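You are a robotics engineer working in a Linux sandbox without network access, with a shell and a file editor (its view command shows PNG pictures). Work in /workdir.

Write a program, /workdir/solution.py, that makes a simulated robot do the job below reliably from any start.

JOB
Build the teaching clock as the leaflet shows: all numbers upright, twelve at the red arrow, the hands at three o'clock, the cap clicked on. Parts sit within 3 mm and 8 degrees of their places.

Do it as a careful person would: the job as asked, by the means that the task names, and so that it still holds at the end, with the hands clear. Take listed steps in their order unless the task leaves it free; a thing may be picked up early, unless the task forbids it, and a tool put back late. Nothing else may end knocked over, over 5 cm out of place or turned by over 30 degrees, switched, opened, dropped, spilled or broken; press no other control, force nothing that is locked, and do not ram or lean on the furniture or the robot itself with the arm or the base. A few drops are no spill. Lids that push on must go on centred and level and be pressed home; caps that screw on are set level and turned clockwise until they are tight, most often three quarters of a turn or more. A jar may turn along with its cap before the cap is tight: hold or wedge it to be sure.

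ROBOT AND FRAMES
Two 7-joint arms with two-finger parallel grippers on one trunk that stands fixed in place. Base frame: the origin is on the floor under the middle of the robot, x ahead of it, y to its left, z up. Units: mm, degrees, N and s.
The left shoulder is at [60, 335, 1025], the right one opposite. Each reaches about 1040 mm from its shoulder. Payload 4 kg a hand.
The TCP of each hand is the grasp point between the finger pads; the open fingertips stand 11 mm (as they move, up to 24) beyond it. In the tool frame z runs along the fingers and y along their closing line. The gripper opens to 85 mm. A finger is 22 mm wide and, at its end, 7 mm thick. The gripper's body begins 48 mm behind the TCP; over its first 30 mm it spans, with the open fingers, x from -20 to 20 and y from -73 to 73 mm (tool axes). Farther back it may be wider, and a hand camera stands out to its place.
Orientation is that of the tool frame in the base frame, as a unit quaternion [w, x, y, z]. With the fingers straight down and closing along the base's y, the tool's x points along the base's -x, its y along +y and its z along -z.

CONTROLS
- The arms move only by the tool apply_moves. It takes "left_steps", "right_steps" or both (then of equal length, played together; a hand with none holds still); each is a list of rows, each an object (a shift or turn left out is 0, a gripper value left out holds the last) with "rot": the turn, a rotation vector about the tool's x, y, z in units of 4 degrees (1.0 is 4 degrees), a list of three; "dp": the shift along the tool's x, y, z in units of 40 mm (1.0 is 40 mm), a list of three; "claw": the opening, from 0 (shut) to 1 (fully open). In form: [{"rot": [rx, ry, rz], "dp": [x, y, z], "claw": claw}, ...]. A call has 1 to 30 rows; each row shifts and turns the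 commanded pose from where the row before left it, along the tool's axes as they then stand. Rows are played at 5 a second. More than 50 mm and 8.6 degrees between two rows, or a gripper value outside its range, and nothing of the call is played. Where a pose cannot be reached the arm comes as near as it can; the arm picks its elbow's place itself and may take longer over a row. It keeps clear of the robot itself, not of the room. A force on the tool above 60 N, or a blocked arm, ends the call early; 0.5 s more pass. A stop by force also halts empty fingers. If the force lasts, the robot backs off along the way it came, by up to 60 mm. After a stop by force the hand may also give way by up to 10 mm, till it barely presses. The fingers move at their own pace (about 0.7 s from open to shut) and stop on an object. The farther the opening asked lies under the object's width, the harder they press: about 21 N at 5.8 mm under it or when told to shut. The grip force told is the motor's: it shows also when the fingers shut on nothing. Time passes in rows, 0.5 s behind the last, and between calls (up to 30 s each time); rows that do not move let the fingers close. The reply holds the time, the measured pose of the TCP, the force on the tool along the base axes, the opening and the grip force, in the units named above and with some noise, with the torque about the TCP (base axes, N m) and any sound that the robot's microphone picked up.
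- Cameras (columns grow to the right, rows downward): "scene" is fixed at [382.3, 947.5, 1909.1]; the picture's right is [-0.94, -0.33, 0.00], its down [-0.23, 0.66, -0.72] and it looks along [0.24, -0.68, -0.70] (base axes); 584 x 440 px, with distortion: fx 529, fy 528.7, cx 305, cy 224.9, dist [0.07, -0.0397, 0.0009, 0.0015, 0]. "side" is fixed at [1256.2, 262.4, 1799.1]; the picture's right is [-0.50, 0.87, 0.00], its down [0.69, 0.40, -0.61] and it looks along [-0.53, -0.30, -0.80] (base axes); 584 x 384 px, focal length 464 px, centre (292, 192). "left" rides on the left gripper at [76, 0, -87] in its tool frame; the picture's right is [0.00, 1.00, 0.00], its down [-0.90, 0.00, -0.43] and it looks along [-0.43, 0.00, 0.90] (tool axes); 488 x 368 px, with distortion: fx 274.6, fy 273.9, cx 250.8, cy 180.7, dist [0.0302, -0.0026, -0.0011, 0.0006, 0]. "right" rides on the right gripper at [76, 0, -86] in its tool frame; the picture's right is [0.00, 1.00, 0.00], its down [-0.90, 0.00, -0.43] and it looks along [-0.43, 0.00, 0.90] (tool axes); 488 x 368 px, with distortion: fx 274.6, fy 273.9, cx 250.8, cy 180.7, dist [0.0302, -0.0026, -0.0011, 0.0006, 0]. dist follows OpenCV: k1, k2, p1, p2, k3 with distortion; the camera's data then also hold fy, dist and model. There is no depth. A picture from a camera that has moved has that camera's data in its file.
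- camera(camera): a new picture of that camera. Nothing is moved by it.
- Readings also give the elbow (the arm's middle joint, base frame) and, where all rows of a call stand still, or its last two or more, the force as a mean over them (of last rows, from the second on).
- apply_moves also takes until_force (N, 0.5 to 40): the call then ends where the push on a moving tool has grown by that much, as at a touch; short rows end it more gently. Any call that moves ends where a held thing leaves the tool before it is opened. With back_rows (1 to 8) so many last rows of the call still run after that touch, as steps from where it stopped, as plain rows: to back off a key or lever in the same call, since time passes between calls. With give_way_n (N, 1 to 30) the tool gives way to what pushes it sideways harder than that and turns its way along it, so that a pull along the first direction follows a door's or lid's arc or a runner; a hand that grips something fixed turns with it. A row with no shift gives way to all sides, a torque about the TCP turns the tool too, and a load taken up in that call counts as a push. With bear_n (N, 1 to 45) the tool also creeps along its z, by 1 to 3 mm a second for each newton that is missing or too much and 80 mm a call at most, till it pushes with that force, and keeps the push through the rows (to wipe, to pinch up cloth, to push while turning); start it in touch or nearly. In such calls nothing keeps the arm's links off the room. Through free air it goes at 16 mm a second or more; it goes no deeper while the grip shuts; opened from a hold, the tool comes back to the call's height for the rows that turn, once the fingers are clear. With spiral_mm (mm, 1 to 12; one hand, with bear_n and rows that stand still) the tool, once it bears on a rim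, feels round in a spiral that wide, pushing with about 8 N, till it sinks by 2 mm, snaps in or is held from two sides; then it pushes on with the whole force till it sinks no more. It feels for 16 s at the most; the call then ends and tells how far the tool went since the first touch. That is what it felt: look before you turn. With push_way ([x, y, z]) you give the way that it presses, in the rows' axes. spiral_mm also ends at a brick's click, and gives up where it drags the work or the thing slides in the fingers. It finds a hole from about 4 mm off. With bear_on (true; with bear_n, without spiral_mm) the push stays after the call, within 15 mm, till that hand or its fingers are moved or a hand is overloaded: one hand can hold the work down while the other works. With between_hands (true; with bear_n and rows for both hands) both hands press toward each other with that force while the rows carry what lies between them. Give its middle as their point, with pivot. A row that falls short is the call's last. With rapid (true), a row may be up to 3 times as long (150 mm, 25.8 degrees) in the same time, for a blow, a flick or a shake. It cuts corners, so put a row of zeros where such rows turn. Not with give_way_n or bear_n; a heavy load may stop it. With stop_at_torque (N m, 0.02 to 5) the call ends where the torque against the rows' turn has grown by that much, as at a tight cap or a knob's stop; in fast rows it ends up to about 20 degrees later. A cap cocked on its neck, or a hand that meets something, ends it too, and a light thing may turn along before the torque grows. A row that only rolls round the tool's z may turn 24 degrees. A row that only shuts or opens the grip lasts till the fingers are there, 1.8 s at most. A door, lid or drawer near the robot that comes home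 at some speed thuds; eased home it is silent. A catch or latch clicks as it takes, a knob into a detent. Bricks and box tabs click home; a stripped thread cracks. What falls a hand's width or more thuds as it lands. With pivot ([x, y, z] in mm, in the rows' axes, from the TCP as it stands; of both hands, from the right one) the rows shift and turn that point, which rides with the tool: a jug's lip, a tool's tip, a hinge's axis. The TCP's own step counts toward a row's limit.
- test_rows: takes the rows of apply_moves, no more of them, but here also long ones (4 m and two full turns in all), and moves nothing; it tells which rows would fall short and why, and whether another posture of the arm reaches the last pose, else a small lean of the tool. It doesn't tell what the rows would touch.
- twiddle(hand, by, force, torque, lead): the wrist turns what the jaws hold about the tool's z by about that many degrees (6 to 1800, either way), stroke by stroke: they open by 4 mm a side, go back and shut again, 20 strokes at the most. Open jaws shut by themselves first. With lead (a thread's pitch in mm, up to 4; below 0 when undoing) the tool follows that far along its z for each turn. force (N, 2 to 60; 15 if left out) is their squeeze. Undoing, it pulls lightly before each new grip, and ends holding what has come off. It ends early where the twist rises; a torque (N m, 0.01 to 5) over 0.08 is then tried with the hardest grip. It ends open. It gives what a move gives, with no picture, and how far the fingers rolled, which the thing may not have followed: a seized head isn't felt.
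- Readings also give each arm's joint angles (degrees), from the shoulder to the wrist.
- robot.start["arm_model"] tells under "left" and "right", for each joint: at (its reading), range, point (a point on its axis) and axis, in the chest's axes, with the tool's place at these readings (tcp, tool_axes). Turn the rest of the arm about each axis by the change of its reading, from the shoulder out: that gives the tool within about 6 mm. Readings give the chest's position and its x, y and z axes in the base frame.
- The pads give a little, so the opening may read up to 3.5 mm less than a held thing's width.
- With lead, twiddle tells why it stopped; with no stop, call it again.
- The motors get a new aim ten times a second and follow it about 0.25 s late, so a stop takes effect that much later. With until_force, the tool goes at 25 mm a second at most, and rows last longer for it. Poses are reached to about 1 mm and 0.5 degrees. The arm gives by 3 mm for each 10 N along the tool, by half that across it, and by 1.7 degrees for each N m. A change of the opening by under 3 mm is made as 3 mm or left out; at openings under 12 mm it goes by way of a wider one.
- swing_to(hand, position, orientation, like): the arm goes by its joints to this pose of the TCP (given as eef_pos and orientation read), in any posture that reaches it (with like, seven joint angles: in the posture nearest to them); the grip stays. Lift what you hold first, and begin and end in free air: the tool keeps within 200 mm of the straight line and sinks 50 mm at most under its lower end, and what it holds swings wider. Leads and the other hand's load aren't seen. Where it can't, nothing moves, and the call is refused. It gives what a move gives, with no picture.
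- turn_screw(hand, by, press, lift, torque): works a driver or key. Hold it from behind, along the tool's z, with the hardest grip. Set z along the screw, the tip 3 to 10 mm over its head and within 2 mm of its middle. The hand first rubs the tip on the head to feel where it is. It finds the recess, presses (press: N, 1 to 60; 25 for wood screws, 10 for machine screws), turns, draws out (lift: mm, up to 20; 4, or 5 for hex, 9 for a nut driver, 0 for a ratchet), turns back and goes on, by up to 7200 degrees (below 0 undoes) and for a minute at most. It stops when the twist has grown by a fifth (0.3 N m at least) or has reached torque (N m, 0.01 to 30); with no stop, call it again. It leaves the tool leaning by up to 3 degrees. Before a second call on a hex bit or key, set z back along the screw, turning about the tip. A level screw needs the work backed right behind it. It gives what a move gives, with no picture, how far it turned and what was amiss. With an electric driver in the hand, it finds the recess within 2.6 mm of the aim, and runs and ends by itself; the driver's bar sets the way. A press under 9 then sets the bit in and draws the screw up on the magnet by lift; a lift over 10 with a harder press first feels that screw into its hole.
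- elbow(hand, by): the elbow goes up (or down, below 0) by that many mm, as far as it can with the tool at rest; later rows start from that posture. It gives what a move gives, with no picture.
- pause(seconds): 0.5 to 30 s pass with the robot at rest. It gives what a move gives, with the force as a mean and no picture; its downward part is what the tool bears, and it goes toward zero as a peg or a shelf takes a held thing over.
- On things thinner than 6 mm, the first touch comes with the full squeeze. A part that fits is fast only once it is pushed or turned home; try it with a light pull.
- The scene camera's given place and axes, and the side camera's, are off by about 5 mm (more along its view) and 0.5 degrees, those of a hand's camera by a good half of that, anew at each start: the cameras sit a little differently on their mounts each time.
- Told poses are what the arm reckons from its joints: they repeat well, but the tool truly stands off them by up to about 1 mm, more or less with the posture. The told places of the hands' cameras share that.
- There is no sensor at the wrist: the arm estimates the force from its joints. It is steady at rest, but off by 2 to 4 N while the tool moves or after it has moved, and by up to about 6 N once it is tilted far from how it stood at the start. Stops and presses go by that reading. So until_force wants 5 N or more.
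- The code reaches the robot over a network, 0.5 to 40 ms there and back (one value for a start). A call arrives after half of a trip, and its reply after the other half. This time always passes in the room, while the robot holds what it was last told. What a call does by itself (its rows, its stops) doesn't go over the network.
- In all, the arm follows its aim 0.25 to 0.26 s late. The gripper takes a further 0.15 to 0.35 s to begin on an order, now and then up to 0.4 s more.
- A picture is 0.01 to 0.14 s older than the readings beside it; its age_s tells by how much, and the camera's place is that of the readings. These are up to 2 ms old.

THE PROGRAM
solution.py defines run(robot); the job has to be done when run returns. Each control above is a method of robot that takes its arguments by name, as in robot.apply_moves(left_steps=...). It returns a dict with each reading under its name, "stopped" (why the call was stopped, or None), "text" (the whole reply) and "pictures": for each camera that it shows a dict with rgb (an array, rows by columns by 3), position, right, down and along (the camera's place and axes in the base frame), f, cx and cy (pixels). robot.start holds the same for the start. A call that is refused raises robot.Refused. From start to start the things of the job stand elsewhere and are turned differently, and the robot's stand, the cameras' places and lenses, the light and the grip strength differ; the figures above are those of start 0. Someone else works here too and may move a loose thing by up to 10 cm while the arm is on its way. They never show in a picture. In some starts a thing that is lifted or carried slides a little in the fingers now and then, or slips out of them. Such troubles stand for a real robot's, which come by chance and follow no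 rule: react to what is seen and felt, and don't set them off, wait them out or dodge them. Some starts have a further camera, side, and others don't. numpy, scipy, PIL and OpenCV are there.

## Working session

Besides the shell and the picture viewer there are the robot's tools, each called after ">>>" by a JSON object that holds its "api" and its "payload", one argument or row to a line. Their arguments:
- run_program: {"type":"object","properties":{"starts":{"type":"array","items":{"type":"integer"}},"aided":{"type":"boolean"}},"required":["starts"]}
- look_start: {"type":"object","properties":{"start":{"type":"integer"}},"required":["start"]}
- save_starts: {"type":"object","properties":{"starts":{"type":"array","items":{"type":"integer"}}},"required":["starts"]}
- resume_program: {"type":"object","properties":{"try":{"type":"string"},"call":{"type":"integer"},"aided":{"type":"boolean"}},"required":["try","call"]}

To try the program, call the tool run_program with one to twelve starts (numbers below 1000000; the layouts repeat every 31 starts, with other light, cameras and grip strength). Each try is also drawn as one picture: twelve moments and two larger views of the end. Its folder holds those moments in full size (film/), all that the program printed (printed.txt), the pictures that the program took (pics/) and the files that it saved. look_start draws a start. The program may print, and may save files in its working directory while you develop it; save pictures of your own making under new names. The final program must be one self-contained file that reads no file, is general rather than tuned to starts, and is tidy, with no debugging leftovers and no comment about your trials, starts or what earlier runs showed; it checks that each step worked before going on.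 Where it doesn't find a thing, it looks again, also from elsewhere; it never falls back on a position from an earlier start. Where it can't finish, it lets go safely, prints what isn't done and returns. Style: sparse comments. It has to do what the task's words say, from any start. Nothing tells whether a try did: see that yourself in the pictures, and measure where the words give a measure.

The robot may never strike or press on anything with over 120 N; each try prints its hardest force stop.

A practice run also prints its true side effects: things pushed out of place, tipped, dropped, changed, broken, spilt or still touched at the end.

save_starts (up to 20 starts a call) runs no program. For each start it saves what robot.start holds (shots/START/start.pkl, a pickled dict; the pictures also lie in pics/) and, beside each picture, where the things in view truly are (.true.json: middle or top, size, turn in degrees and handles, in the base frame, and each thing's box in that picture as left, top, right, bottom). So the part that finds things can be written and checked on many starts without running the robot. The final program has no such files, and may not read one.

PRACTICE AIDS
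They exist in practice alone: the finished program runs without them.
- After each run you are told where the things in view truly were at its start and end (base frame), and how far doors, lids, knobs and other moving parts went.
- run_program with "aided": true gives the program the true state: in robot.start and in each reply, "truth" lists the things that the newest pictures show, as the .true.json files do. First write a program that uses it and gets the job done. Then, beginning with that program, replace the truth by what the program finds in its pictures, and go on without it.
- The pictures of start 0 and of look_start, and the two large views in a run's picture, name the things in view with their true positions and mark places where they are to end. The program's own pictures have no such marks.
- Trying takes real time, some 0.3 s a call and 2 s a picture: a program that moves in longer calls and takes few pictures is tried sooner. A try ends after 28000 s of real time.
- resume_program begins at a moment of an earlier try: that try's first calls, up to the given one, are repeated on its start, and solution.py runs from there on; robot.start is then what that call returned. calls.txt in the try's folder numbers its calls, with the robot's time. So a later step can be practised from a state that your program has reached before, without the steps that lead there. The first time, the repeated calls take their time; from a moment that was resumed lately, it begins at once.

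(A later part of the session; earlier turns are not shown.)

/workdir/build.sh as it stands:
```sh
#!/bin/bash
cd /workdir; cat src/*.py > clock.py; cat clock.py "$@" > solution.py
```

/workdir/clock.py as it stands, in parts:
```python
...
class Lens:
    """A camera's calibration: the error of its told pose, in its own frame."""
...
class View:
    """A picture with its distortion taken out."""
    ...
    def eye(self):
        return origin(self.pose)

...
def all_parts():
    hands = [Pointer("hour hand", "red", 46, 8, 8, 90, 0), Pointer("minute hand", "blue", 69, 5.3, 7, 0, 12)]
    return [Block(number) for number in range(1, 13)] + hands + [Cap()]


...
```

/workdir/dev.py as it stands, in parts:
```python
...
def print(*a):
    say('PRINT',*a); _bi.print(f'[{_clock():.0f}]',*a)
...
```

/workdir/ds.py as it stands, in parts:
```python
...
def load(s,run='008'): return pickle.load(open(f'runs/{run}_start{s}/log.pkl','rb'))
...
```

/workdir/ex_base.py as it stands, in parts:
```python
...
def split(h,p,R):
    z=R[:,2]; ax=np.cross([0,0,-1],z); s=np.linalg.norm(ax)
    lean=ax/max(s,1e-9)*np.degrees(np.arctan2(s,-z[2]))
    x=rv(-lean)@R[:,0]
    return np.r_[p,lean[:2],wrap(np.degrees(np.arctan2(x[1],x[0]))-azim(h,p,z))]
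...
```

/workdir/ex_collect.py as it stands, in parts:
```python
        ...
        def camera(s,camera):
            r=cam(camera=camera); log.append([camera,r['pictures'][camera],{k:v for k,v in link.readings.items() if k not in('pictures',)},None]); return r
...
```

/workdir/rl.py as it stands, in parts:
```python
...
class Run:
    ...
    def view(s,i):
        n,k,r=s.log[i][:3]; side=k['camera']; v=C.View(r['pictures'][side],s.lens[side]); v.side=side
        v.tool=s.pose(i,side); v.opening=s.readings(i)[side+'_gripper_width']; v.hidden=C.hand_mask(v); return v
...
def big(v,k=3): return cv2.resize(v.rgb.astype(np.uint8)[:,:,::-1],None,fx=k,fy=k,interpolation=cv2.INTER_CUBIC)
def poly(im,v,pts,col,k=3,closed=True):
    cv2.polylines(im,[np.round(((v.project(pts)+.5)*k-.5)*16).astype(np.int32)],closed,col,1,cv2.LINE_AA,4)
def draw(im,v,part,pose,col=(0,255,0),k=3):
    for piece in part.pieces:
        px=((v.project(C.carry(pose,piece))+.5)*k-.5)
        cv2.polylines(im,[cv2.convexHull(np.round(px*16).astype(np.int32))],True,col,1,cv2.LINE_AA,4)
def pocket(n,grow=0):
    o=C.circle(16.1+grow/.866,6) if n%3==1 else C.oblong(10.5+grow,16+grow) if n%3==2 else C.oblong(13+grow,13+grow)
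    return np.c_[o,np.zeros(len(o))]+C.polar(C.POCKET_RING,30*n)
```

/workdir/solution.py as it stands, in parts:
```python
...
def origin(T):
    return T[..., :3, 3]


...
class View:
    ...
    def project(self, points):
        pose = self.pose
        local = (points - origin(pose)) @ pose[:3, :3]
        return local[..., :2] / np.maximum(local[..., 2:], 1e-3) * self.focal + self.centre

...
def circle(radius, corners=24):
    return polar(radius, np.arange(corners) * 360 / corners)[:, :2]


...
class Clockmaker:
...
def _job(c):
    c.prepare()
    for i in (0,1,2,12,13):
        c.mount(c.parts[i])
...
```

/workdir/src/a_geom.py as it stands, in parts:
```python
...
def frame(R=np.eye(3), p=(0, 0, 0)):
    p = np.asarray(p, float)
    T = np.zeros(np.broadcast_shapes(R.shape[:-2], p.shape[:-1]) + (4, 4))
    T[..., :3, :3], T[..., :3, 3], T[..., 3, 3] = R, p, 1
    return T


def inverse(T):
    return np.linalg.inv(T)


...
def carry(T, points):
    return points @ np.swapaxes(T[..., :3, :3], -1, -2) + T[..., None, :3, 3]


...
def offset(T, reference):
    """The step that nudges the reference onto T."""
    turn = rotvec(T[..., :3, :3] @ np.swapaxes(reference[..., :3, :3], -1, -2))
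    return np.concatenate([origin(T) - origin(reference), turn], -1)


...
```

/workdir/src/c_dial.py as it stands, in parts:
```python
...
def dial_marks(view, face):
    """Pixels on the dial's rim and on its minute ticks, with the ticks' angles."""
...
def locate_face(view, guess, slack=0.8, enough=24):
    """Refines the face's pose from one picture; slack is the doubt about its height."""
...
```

View /workdir/tmp/a.png

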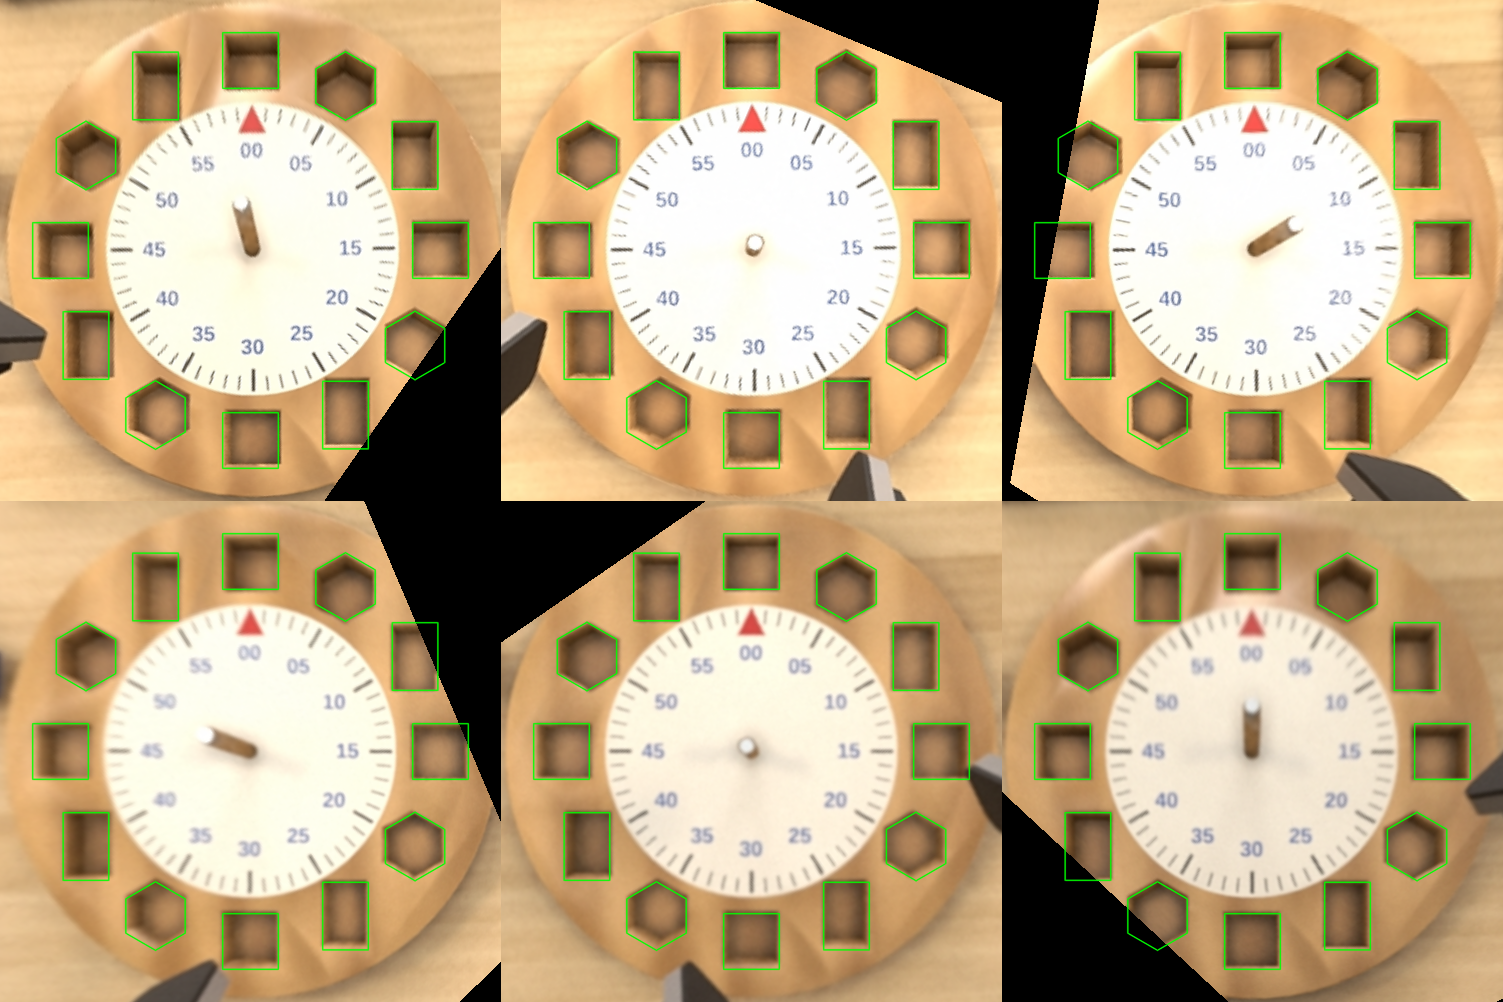

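```bash
cd /workdir; cat > t12.py <<'E'
from rl import *
R=Run('009_start0'); P=C.all_parts(); ims=[]
for i,n in ((57,1),(59,1),(97,2),(99,2),(196,3),(198,3)):
    v=R.view(i); im=big(v,2)
    f=C.locate_face(v,R.face,slack=0.3,enough=20)
    m=C.dial_marks(v,R.face)
    print(i,len(m[0]),len(m[1]),None if f is None else C.offset(f,R.face))
    for k in range(1,13): poly(im,v,C.carry(R.face,pocket(k,0.9)),(0,255,0),2)
    ims.append(im[60:660,160:816])
cv2.imwrite('tmp/a.png',np.vstack([np.hstack(ims[0::2]),np.hstack(ims[1::2])]))
E
python t12.py
```

```text
57 48 46 [ 0.1  -0.08 -0.56  0.    0.   -0.01]
59 17 19 [-0.23  0.47 -0.06  0.    0.    0.05]
97 49 48 [ 0.33 -0.81  0.05  0.    0.    0.44]
99 23 22 [-0.16 -0.38 -0.86  0.    0.    0.4 ]
196 51 48 [ 0.14 -0.8   0.    0.    0.    0.42]
198 25 27 [-0.86 -0.66 -0.03  0.    0.    0.47]
```

View /workdir/tmp/a.png

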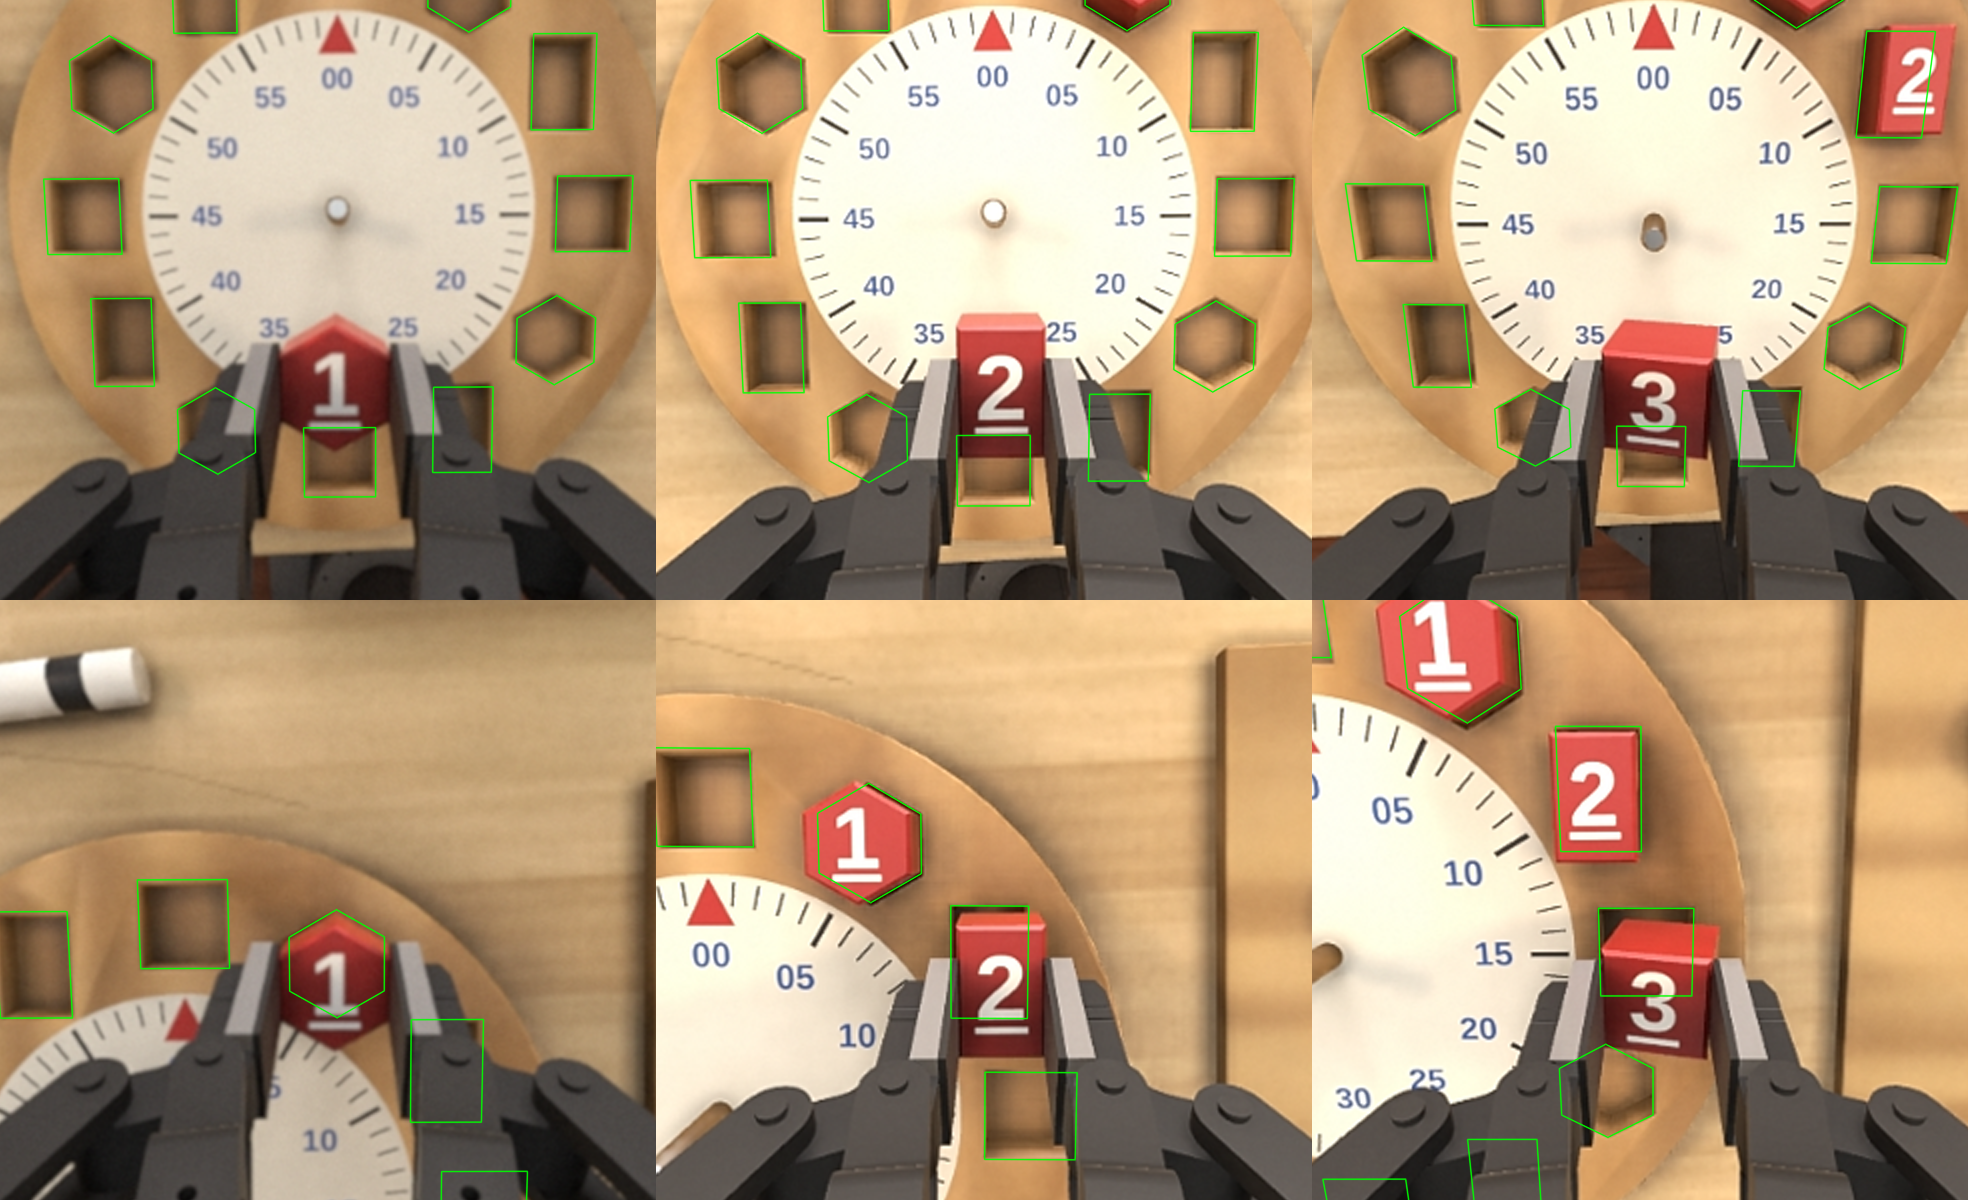

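```bash
cd /workdir; cat > replay.py <<'E'
import pickle,importlib.util,sys,numpy as np,os
class Done(BaseException): pass
class Robot:
    class Refused(Exception): pass
    def __init__(s,run,upto=None):
        d=pickle.load(open(f'/workdir/runs/{run}/log.pkl','rb')); s.start=d['start']; s.log=d['log']; s.i=0; s.upto=upto or len(s.log)
    def __getattr__(s,n):
        def f(**k):
            if s.i>=s.upto: raise Done()
            e=s.log[s.i]; s.i+=1
            if e[0]!=n: print('DIVERGED at',s.i-1,n,e[0]); raise Done()
            if isinstance(e[2],str): raise s.Refused(e[2])
            return e[2]
        return f
def module(run):
    spec=importlib.util.spec_from_file_location('sol',f'/workdir/runs/{run}/solution.py'); m=importlib.util.module_from_spec(spec); sys.modules['sol']=m; spec.loader.exec_module(m); return m
def play(m,robot):
    c=m.Clockmaker(robot); m._STATE['c']=c; robot.c=c
    try: m._job(c)
    except Done: pass
    return c
E
cat > t13.py <<'E'
from rl import *
import replay
m=replay.module('009_start0'); rb=replay.Robot('009_start0'); S={}
old=m.Clockmaker.see_held
def new(self,view):
    before=self.held[1].copy(); r=old(self,view); S[rb.i-1]=(self.held[0].name,before,self.held[1].copy(),self.face.copy(),view.tool.copy(),r); return r
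m.Clockmaker.see_held=new
replay.play(m,rb); pickle.dump(S,open('tmp/held.pkl','wb'))
E
time python t13.py
cat > t14.py <<'E'
from rl import *
R=Run('009_start0'); P={p.name:p for p in C.all_parts()}; S=pickle.load(open('tmp/held.pkl','rb')); ims=[]
for i in (59,99,139,198,282,324):
    name,b,g,face,tool,fit=S[i]; v=R.view(i); k=6; im=big(v,k)
    print(i,name,C.offset(tool,v.tool),C.origin(g))
    draw(im,v,P[name],tool@g,(0,255,0),k)
    if 'block' in name:
        pose=tool@g; pts,ink=P[name].mark
        for p in v.project(C.carry(pose,pts[abs(ink)>1.2])): cv2.circle(im,tuple(np.round((p+.5)*k-.5).astype(int)),1,(255,0,0),-1)
    ims.append(im[165*k:275*k,195*k:305*k])
cv2.imwrite('tmp/a.png',np.vstack([np.hstack(ims[:3]),np.hstack(ims[3:])]))
E
python t14.py
```

```text
[223] The block 3 needs another try: its place is out of reach.
[280] The hour hand needs another try: it no longer lies where it was seen.
[389] The minute hand needs another try: its place is out of reach.
59 block 1 [ 0.59  0.55 -0.11  0.07 -0.12 -0.04] [-5.21  0.51 29.24]
99 block 2 [ 0.46 -0.52  0.21 -0.02 -0.09 -0.03] [-1.05 -0.36 29.43]
139 block 2 [ 0.23 -0.76  0.13 -0.03 -0.18 -0.01] [-2.1  -0.31 30.69]
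198 block 3 [-0.31 -0.65  0.36  0.04 -0.08 -0.06] [-1.4  -0.15 28.08]
282 hour hand [-0.44 -0.65  0.31 -0.08 -0.11 -0.01] [-0.1  -0.45 20.53]
324 minute hand [ 0.21  1.04 -0.38  0.06 -0.11 -0.04] [ 0.02  0.56 23.54]
real	0m40.069s
user	0m39.432s
sys	0m1.545s
```

View /workdir/tmp/a.png

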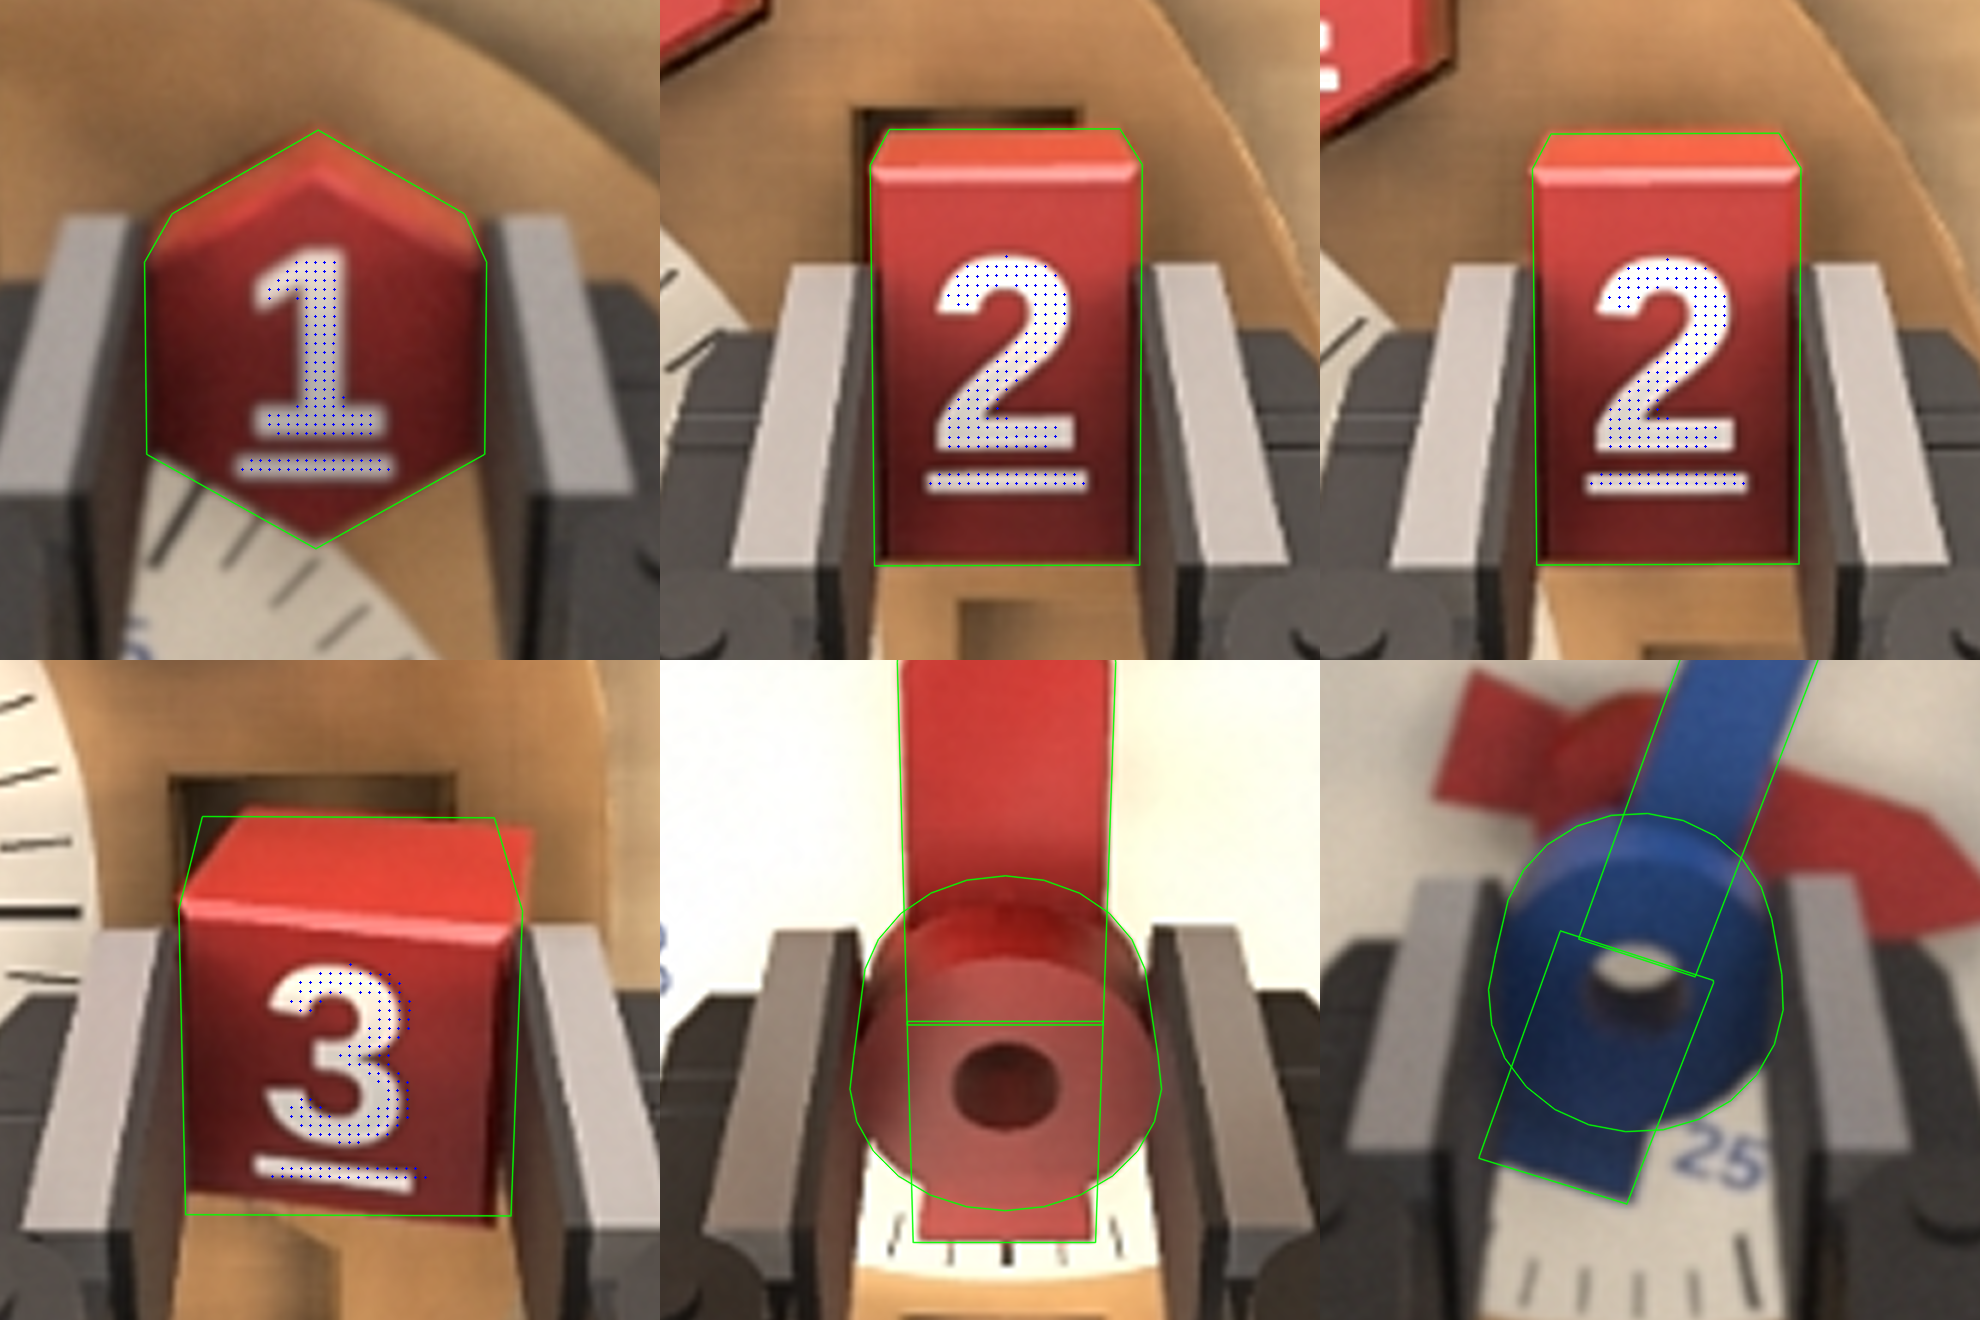

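```bash
cd /workdir; cat > t15.py <<'E'
from rl import *
R=Run('009_start0')
print(R.log[58][2].keys(), R.log[58][2]['pictures'].keys(), R.log[59][2].keys(), R.log[59][2]['pictures']['right'].keys())
print(R.log[58][2]['text']); print(R.log[59][2]['text']); print({k:v for k,v in R.log[59][2]['pictures']['right'].items() if k!='rgb'})
print(R.log[58][2]['right_orientation'],R.log[58][2]['right_eef_pos'])
for side in ('left','right'):
    v=C.View(R.start['pictures'][side],C.Lens()); M=C.inverse(R.pose(-1,side))@v.told; print(side,M)
    for i in R.cams[::2]:
        if R.log[i][1]['camera']==side:
            v=R.view(i); print(i,C.offset(C.inverse(v.tool)@v.told,M),C.offset(v.told@C.inverse(M),v.tool), R.log[i-1][0], len(R.log[i-1][1].get(side+'_steps',[])))
print([t for t in R.start['truth'] if 'three' in t['name']])
E
python t15.py
```

```text
dict_keys(['stopped', 'text', 'clock', 'left_eef_pos', 'left_orientation', 'left_force', 'left_torque', 'left_gripper_width', 'left_finger_force', 'left_joint angles', 'left_elbow', 'right_eef_pos', 'right_orientation', 'right_force', 'right_torque', 'right_gripper_width', 'right_finger_force', 'right_joint angles', 'right_elbow', "right joints allow a turn about the tool's z of", 'chest position', 'chest axes', 'truth', 'pictures']) dict_keys([]) dict_keys(['stopped', 'text', 'taken', 'truth', 'pictures']) dict_keys(['position', 'right', 'down', 'along', 'f', 'cx', 'cy', 'fy', 'dist', 'model', 'age_s', 'rgb'])
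clock: 100.7
left_eef_pos: [350.0, 451.8, 1109.9]
left_orientation: [-0.001, 0.982, 0.19, -0.001]
left_force: [-0.7, 0.2, 1.1]
left_torque: [-0.15, -0.1, 0.06]
left_gripper_width: 84.6
left_finger_force: 0.0
left_joint angles: [11.6, -0.8, 34.4, 95.4, 0.5, 85.3, 0.8]
left_elbow: [58.9, 337.1, 1446.0]
right_eef_pos: [740.9, -1.8, 924.3]
right_orientation: [0.003, 0.984, -0.025, 0.176]
right_force: [0.0, -1.9, 1.4]
right_torque: [0.31, -0.06, 0.07]
right_gripper_width: 28.1
right_finger_force: 20.9
right_joint angles: [21.6, 59.4, -29.1, 40.1, 39.3, 69.9, -46.1]
right_elbow: [398.0, -203.0, 1242.0]
right joints allow a turn about the tool's z of: [140.0, -230.0]
chest position: [-0.1, -0.1, 1024.8]
chest axes: [[1.0, -0.0001, 0.0001], [0.0001, 1.0, 0.0], [-0.0001, 0.0, 1.0]]
taken
{'position': array([ 782.4,   -4.1, 1032.2]), 'right': array([-0.05, -1.  , -0.  ]), 'down': array([-0.99,  0.05,  0.09]), 'along': array([-0.09,  0.01, -1.  ]), 'f': 274.6, 'cx': 250.8, 'cy': 180.7, 'fy': 273.9, 'dist': array([ 0.03, -0.  , -0.  ,  0.  ,  0.  ]), 'model': 'radial', 'age_s': 0.042}
[0.003, 0.984, -0.025, 0.176] [740.9, -1.8, 924.3]
left [[ -0.    -0.9   -0.43  76.3 ]
 [  1.    -0.    -0.    -0.4 ]
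 [  0.    -0.43   0.9  -86.9 ]
 [  0.     0.     0.     1.  ]]
2 [ 0.77  0.96 -0.    0.11 -0.04  0.01] [-0.78 -0.59  0.39  0.04 -0.1   0.04] apply_moves 12
10 [ 1.24  0.65 -0.91 -0.    0.12  0.05] [ 0.69 -0.97  1.23 -0.03 -0.11 -0.04] apply_moves 3
14 [-0.33  0.58 -0.41  0.07  0.2  -0.07] [ 0.42 -0.35  0.19  0.18 -0.07  0.12] apply_moves 5
18 [ 0.75  0.36 -0.51 -0.02  0.13 -0.04] [ 0.66  0.41  0.78  0.09 -0.09  0.04] apply_moves 4
22 [-0.06  0.55 -0.41  0.05  0.11 -0.03] [-0.23 -0.55  0.01 -0.02 -0.12 -0.01] apply_moves 12
84 [ 0.09  1.09 -0.09 -0.07  0.2   0.16] [ 0.39 -0.95  0.3  -0.07 -0.25 -0.05] apply_moves 8
88 [-0.54  0.78 -0.17 -0.05  0.13  0.02] [ 0.33 -0.83 -0.13  0.06 -0.13 -0.03] apply_moves 14
99 [ 0.38  0.49 -0.17 -0.03  0.1   0.02] [ 0.46 -0.52  0.21 -0.02 -0.09 -0.03] apply_moves 4
111 [ 0.16  1.19 -0.16  0.09  0.19 -0.01] [ 0.41 -1.08  0.07  0.07 -0.19  0.04] apply_moves 1
125 [ 0.21  0.38  0.06  0.03  0.1  -0.05] [ 0.39 -0.42 -0.06  0.   -0.1   0.06] apply_moves 1
139 [ 0.02  0.71 -0.28 -0.03  0.18  0.  ] [ 0.23 -0.76  0.13 -0.03 -0.18 -0.01] apply_moves 1
150 [ 0.23 -0.03 -0.2   0.01  0.09  0.02] [ 0.02 -0.36  0.11 -0.07 -0.01 -0.06] apply_moves 14
160 [-0.1   0.95 -0.29  0.03  0.11 -0.01] [-0.01 -0.91  0.15  0.03 -0.11  0.01] apply_moves 9
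169 [ 0.05  0.56  0.06 -0.01  0.11  0.03] [ 0.23 -0.55 -0.17 -0.   -0.11 -0.03] apply_moves 1
183 [-0.03  0.97  0.05  0.02  0.18  0.  ] [ 0.24 -0.97  0.2   0.02 -0.16  0.08] apply_moves 9
188 [ 0.52  0.46 -0.41  0.    0.15 -0.03] [ 0.04 -0.88  0.27 -0.1  -0.11 -0.04] pause 0
198 [-0.34  0.8  -0.51  0.04  0.08  0.07] [-0.31 -0.65  0.36  0.04 -0.08 -0.06] apply_moves 4
208 [-0.02  0.64 -0.19 -0.01  0.1   0.02] [ 0.11 -0.63  0.08 -0.01 -0.1  -0.02] apply_moves 1
222 [-0.19  0.36 -0.46 -0.03  0.21 -0.01] [ 0.09 -0.41  0.21 -0.03 -0.21  0.01] apply_moves 1
234 [-0.05  0.53 -0.41  0.04  0.16 -0.01] [-0.11 -0.54 -0.01 -0.03 -0.15 -0.06] apply_moves 14
238 [-0.46  0.42 -0.22 -0.03  0.18  0.05] [ 0.21 -0.33  0.18  0.14 -0.12  0.04] apply_moves 7
242 [-0.1   0.4  -0.43  0.07  0.15  0.02] [-0.26 -0.24  0.13 -0.07 -0.13 -0.06] apply_moves 10
246 [-0.05  0.59 -0.25 -0.02  0.16 -0.07] [ 0.15 -0.72  0.12 -0.06 -0.16  0.05] apply_moves 5
250 [-0.21  0.51  0.13  0.03  0.07 -0.1 ] [ 0.46 -0.32 -0.31  0.08 -0.03  0.09] apply_moves 5
270 [ 0.32  0.39 -0.74  0.03  0.07 -0.03] [-0.01 -0.74  0.44 -0.01 -0.09 -0.01] apply_moves 10
280 [ 0.23  0.36 -0.31  0.01  0.17  0.02] [-0.34 -0.47  0.09 -0.17 -0.   -0.02] apply_moves 14
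291 [ 0.16  0.35 -0.14 -0.04  0.09  0.02] [-0.34 -0.3  -0.16 -0.07  0.04 -0.06] apply_moves 5
right [[ -0.    -0.9   -0.43  76.07]
 [  1.    -0.     0.     0.3 ]
 [ -0.    -0.43   0.9  -86.95]
 [  0.     0.     0.     1.  ]]
31 [ 0.42 -0.49  0.39  0.02  0.1  -0.04] [ 0.36  0.77 -0.26  0.05 -0.08  0.04] apply_moves 3
35 [ 0.5   0.09  0.59 -0.02  0.06 -0.02] [-0.17  0.73 -0.51  0.07  0.01  0.02] apply_moves 5
39 [ 0.51 -0.25 -0.07  0.    0.14  0.02] [ 0.49  0.61  0.01  0.08 -0.12 -0.  ] apply_moves 5
43 [ 0.24 -0.57  0.39 -0.04  0.16 -0.01] [ 0.4   0.43 -0.69  0.02 -0.14  0.08] apply_moves 3
47 [ 0.47 -0.75 -0.1  -0.05  0.18 -0.03] [-0.06  0.84 -0.5   0.1  -0.11  0.11] apply_moves 11
57 [ 0.31 -0.53  0.37  0.05  0.17  0.02] [ 0.78  0.6  -0.37  0.05 -0.18 -0.  ] apply_moves 9
66 [-0.04 -0.92  0.37  0.02  0.11 -0.1 ] [ 0.34  0.81 -0.44 -0.02 -0.11  0.1 ] apply_moves 1
255 [ 0.22 -0.83  0.45 -0.06  0.13 -0.04] [ 0.17  0.81 -0.6   0.01 -0.14  0.04] apply_moves 9
259 [-0.24 -0.58  0.08 -0.03  0.09  0.02] [ 0.28  0.45 -0.29 -0.06 -0.07 -0.02] apply_moves 5
264 [ 0.68 -0.22  0.12  0.04  0.09 -0.03] [ 0.67  0.54 -0.22  0.06 -0.04  0.07] pause 0
296 [ 0.37 -0.77  0.34 -0.03  0.15  0.  ] [ 0.42  0.9  -0.44  0.02 -0.15 -0.  ] apply_moves 12
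312 [ 0.31 -0.58  0.21 -0.05  0.06 -0.1 ] [ 0.03  0.4  -0.47 -0.01 -0.04  0.13] apply_moves 7
316 [ 0.45 -0.7   0.16 -0.    0.08  0.03] [ 0.44  0.86 -0.17  0.02 -0.08 -0.03] apply_moves 5
324 [ 0.24 -0.85  0.3   0.02  0.12  0.04] [ 0.21  1.04 -0.38  0.06 -0.11 -0.04] pause 0
338 [ 0.35 -0.97  0.01 -0.02  0.21 -0.04] [ 0.41  1.06 -0.18  0.04 -0.21  0.03] apply_moves 1
[{'name': 'number three block', 'centre': [559.0, -273.0, 868.0], 'size': [26.0, 26.0, 26.0], 'yaw': -128.0, 'tilt': 24, 'foot_top_z': [849.0, 888.0]}]
```

```bash
cd /workdir; cat > t16.py <<'E'
from rl import *
R=Run('009_start0')
print(R.start['left_eef_pos'],R.start['left_orientation'],R.start['right_eef_pos'],R.start['right_orientation'])
for i in list(range(0,22))+list(range(50,70)):
    r=R.log[i][2]
    if 'clock' in r:
        s='right' if i<22 else 'left'
        print(i,r[s+'_eef_pos'],r[s+'_orientation'])
np.set_printoptions(precision=6)
for side in ('left','right'): print({k:v for k,v in R.start['pictures'][side].items() if k!='rgb'})
print({k:v for k,v in R.log[59][2]['pictures']['right'].items() if k!='rgb'})
for side in ('left','right'):
    Ms=np.array([C.offset(C.inverse(R.pose(i,side))@C.View(R.log[i][2]['pictures'][side],C.Lens()).told,np.eye(4)) for i in R.cams if R.log[i][1]['camera']==side])
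    print(side,np.median(Ms,0),Ms.std(0))
E
python t16.py
```

```text
[414.0, 200.1, 1162.9] [0.0, 0.0, 1.0, 0.0] [410.4, -206.4, 1117.3] [-0.001, 0.0, 1.0, 0.0]
0 [346.8, -452.2, 1109.8] [0.0, 0.981, -0.192, 0.002]
1 [346.8, -451.8, 1109.9] [0.001, 0.982, -0.19, 0.003]
3 [346.9, -451.8, 1109.7] [0.001, 0.982, -0.19, 0.002]
5 [346.9, -451.8, 1109.8] [0.001, 0.982, -0.19, 0.002]
6 [346.9, -451.8, 1109.8] [0.001, 0.982, -0.19, 0.002]
7 [346.9, -451.8, 1109.8] [0.001, 0.982, -0.19, 0.002]
8 [347.0, -451.8, 1109.8] [0.001, 0.982, -0.19, 0.002]
9 [347.0, -451.8, 1109.7] [0.001, 0.982, -0.19, 0.002]
11 [346.9, -451.8, 1109.8] [0.001, 0.982, -0.19, 0.002]
13 [347.0, -451.8, 1109.7] [0.001, 0.982, -0.19, 0.002]
15 [346.8, -451.8, 1109.9] [0.001, 0.982, -0.19, 0.003]
17 [347.0, -451.8, 1109.7] [0.001, 0.982, -0.19, 0.002]
19 [346.9, -451.7, 1109.9] [0.001, 0.982, -0.19, 0.002]
21 [346.9, -451.8, 1109.8] [0.001, 0.982, -0.19, 0.002]
50 [350.0, 452.0, 1110.0] [-0.001, 0.982, 0.19, -0.001]
51 [350.1, 451.9, 1109.9] [-0.001, 0.982, 0.19, -0.001]
52 [350.1, 451.9, 1109.9] [-0.001, 0.982, 0.19, -0.001]
53 [350.1, 451.9, 1109.9] [-0.001, 0.982, 0.19, -0.001]
54 [350.1, 451.9, 1109.9] [-0.001, 0.982, 0.19, -0.001]
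55 [350.1, 451.9, 1109.9] [-0.001, 0.982, 0.19, -0.001]
56 [350.1, 451.9, 1110.0] [-0.001, 0.982, 0.19, 0.0]
58 [350.0, 451.8, 1109.9] [-0.001, 0.982, 0.19, -0.001]
60 [350.0, 451.9, 1109.9] [-0.001, 0.982, 0.19, -0.001]
61 [350.0, 451.9, 1110.0] [-0.001, 0.982, 0.19, -0.001]
62 [350.1, 452.0, 1109.9] [-0.001, 0.982, 0.19, -0.001]
63 [350.1, 451.9, 1109.9] [-0.001, 0.982, 0.19, -0.001]
64 [350.0, 452.0, 1109.9] [-0.001, 0.982, 0.19, -0.001]
65 [350.1, 451.9, 1109.9] [-0.001, 0.982, 0.19, -0.001]
67 [350.0, 451.9, 1109.9] [-0.001, 0.982, 0.19, -0.001]
68 [350.1, 451.9, 1109.9] [-0.001, 0.982, 0.19, -0.001]
69 [350.1, 451.9, 1109.9] [-0.001, 0.982, 0.19, -0.001]
{'position': array([ 337.7,  199.7, 1249.8]), 'right': array([ 0.0002,  1.    , -0.0001]), 'down': array([ 0.9021, -0.0002,  0.4315]), 'along': array([ 0.4315, -0.0001, -0.9021]), 'f': 274.6, 'cx': 250.8, 'cy': 180.7, 'fy': 273.9, 'dist': array([ 0.0302, -0.0026, -0.0011,  0.0006,  0.    ]), 'model': 'radial', 'age_s': 0.03}
{'position': array([ 334.5, -206.1, 1204.4]), 'right': array([0.0004, 1.    , 0.0003]), 'down': array([ 0.9029, -0.0005,  0.4299]), 'along': array([ 0.4299,  0.0001, -0.9029]), 'f': 274.6, 'cx': 250.8, 'cy': 180.7, 'fy': 273.9, 'dist': array([ 0.0302, -0.0026, -0.0011,  0.0006,  0.    ]), 'model': 'radial', 'age_s': 0.026}
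{'position': array([ 782.4,   -4.1, 1032.2]), 'right': array([-0.0514, -0.9987, -0.0041]), 'down': array([-0.9947,  0.0508,  0.0903]), 'along': array([-0.0899,  0.0088, -0.9959]), 'f': 274.6, 'cx': 250.8, 'cy': 180.7, 'fy': 273.9, 'dist': array([ 0.0302, -0.0026, -0.0011,  0.0006,  0.    ]), 'model': 'radial', 'age_s': 0.042}
left [ 76.304998   0.182455 -87.146806 -19.946357 -19.958164  88.406795] [0.343049 0.264228 0.20038  0.054601 0.059645 0.04923 ]
right [ 76.386108  -0.349579 -86.607146 -19.967699 -19.95645   88.403627] [0.263723 0.260072 0.280315 0.060665 0.064052 0.043786]
```

```bash
cd /workdir; sed -n '60,70p;100,106p;200,204p;328,332p' runs/009_start0/calls.txt | cut -c1-200
cat > ex2.py <<'E'
def run(robot):
    s=robot.start
    side='left' if s['left_gripper_width']<50 else 'right'
    def pose(r): return frame(Rotation.from_quat(np.roll(r[side+'_orientation'],-1)).as_matrix(),r[side+'_eef_pos'])
    T=pose(s); print(side,origin(T),s[side+'_force'],s['clock'])
    r=robot.apply_moves(**{side+'_steps':[{'dp':[0,0,0]}]*3},bear_n=10,spiral_mm=4,push_way=(-T[2,:3]).tolist())
    print(r['stopped']); print([l for l in r['text'].split('\n') if not l.startswith(('left_','right_','chest'))]); print(offset(pose(r),T),r[side+'_force'],r[side+'_gripper_width'])
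    robot.camera(camera=side)
E
./build.sh ex2.py
```

```text
60 100.7 s camera
61 101.5 s apply_moves
62 102.3 s apply_moves
63 103.0 s apply_moves
64 103.7 s apply_moves
65 105.3 s apply_moves
66 106.0 s apply_moves
67 106.0 s camera
68 106.9 s apply_moves
69 107.7 s apply_moves
70 108.4 s apply_moves
100 143.5 s camera
101 144.3 s apply_moves
102 145.0 s apply_moves
103 146.6 s apply_moves
104 147.3 s apply_moves
105 147.3 s camera
106 148.2 s apply_moves
200 243.8 s apply_moves
201 244.5 s apply_moves
202 245.9 s apply_moves
203 246.6 s apply_moves
204 246.7 s camera
328 406.8 s apply_moves
329 407.5 s apply_moves
330 409.1 s apply_moves
331 409.9 s apply_moves
332 410.0 s camera
```

>>> {"api": "resume_program", "payload": {
  "try": "009_start0",
  "call": 65
}}

```text
start 0: the program ran to its end; ended at 108 s after 2 calls; force stops 0; side effects: hours is still touched; picture: runs/010_start0/film.png
truly, at the start (base frame, mm): teaching clock face middle [666.0, 49.0, 878.0], turned -93.0 degrees; number seven block middle [586.0, 427.0, 872.0], turned -146.0 degrees; number two block middle [676.0, 343.0, 872.0], turned -48.0 degrees; number twelve block middle [719.0, 209.0, 863.0], turned 17.0 degrees; number nine block middle [793.0, 242.0, 872.0], turned -102.0 degrees; number four block middle [756.0, 290.0, 872.0], turned 69.0 degrees; number five block middle [543.0, 362.0, 860.0], turned 144.0 degrees; number one block middle [638.0, -122.0, 872.0], turned -34.0 degrees; number ten block middle [634.0, -337.0, 872.0], turned -103.0 degrees; number six block middle [695.0, -292.0, 872.0], turned 104.0 degrees; number eleven block middle [748.0, -337.0, 872.0], turned 16.0 degrees; number three block middle [559.0, -273.0, 868.0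], turned -128.0 degrees; number eight block middle [693.0, -219.0, 872.0], turned 136.0 degrees; hour hand middle [777.0, 412.0, 865.0], turned -72.0 degrees; minute hand middle [741.0, -154.0, 865.0], turned -87.0 degrees; axle cap middle [796.0, -280.0, 867.0], turned 166.0 degrees
truly, at the end (base frame, mm): teaching clock face middle [666.0, 49.0, 878.0], turned -93.0 degrees; number seven block middle [586.0, 427.0, 872.0], turned -146.0 degrees; number two block middle [676.0, 343.0, 872.0], turned -48.0 degrees; number twelve block middle [719.0, 209.0, 863.0], turned 17.0 degrees; number nine block middle [793.0, 242.0, 872.0], turned -102.0 degrees; number four block middle [756.0, 290.0, 872.0], turned 69.0 degrees; number five block middle [543.0, 362.0, 860.0], turned 144.0 degrees; number one block middle [745.0, -2.0, 874.0], turned -93.0 degrees; number ten block middle [634.0, -337.0, 872.0], turned -103.0 degrees; number six block middle [695.0, -292.0, 872.0], turned 104.0 degrees; number eleven block middle [748.0, -337.0, 872.0], turned 16.0 degrees; number three block middle [559.0, -273.0, 868.0], turned -128.0 degrees; number eight block middle [693.0, -219.0, 872.0], turned 136.0 degrees; hour hand middle [777.0, 412.0, 865.0], turned -72.0 degrees; minute hand middle [741.0, -154.0, 865.0], turned -87.0 degrees; axle cap middle [796.0, -280.0, 867.0], turned 166.0 degrees
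right [740.7  -1.1 911. ] [0.2, 0.5, -0.4] 105.3
stopped in row 3 (right hand): it sank and bears again, or is held from two sides; the commanded pose is now the measured one
['clock: 108.3', "right joints allow a turn about the tool's z of: [140.0, -230.0]", 'the right tool went since the first touch: [-0.9, -0.2, -8.6]', 'stopped in row 3 (right hand): it sank and bears again, or is held from two sides; the commanded pose is now the measured one']
[-1.10000000e+00 -4.00000000e-01 -8.60000000e+00 -2.86665998e-03
 -1.12831737e-01  4.58665597e-04] [0.0, 0.0, -0.9] 28.1
```

>>> {"api": "resume_program", "payload": {
  "try": "009_start0",
  "call": 103
}}

```text
start 0: the program ran to its end; ended at 150 s after 2 calls; force stops 0; side effects: hours is still touched; picture: runs/011_start0/film.png
truly, at the start (base frame, mm): teaching clock face middle [666.0, 49.0, 878.0], turned -93.0 degrees; number seven block middle [586.0, 427.0, 872.0], turned -146.0 degrees; number two block middle [676.0, 343.0, 872.0], turned -48.0 degrees; number twelve block middle [719.0, 209.0, 863.0], turned 17.0 degrees; number nine block middle [793.0, 242.0, 872.0], turned -102.0 degrees; number four block middle [756.0, 290.0, 872.0], turned 69.0 degrees; number five block middle [543.0, 362.0, 860.0], turned 144.0 degrees; number one block middle [638.0, -122.0, 872.0], turned -34.0 degrees; number ten block middle [634.0, -337.0, 872.0], turned -103.0 degrees; number six block middle [695.0, -292.0, 872.0], turned 104.0 degrees; number eleven block middle [748.0, -337.0, 872.0], turned 16.0 degrees; number three block middle [559.0, -273.0, 868.0], turned -128.0 degrees; number eight block middle [693.0, -219.0, 872.0], turned 136.0 degrees; hour hand middle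 [777.0, 412.0, 865.0], turned -72.0 degrees; minute hand middle [741.0, -154.0, 865.0], turned -87.0 degrees; axle cap middle [796.0, -280.0, 867.0], turned 166.0 degrees
truly, at the end (base frame, mm): teaching clock face middle [666.0, 49.0, 878.0], turned -93.0 degrees; number seven block middle [586.0, 427.0, 872.0], turned -146.0 degrees; number two block middle [709.0, -35.0, 874.0], turned -93.0 degrees; number twelve block middle [719.0, 209.0, 863.0], turned 17.0 degrees; number nine block middle [793.0, 242.0, 872.0], turned -102.0 degrees; number four block middle [756.0, 290.0, 872.0], turned 69.0 degrees; number five block middle [543.0, 362.0, 860.0], turned 144.0 degrees; number one block middle [745.0, -2.0, 874.0], turned -92.0 degrees; number ten block middle [634.0, -337.0, 872.0], turned -103.0 degrees; number six block middle [695.0, -292.0, 872.0], turned 104.0 degrees; number eleven block middle [748.0, -337.0, 872.0], turned 16.0 degrees; number three block middle [559.0, -273.0, 868.0], turned -128.0 degrees; number eight block middle [693.0, -219.0, 872.0], turned 136.0 degrees; hour hand middle [777.0, 412.0, 865.0], turned -72.0 degrees; minute hand middle [741.0, -154.0, 865.0], turned -87.0 degrees; axle cap middle [796.0, -280.0, 867.0], turned 166.0 degrees
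left [700.8 -35.4 910.4] [1.5, 0.5, 1.2] 146.6
stopped in row 3 (left hand): it sank and bears again, or is held from two sides; the commanded pose is now the measured one
['clock: 150.0', "left joints allow a turn about the tool's z of: [220.0, -170.0]", 'the left tool went since the first touch: [-0.7, 0.9, -8.5]', 'stopped in row 3 (left hand): it sank and bears again, or is held from two sides; the commanded pose is now the measured one']
[-0.5         0.9        -8.7         0.56394593 -0.01260855  0.10086838] [-0.9, 1.1, 0.4] 20.7
```

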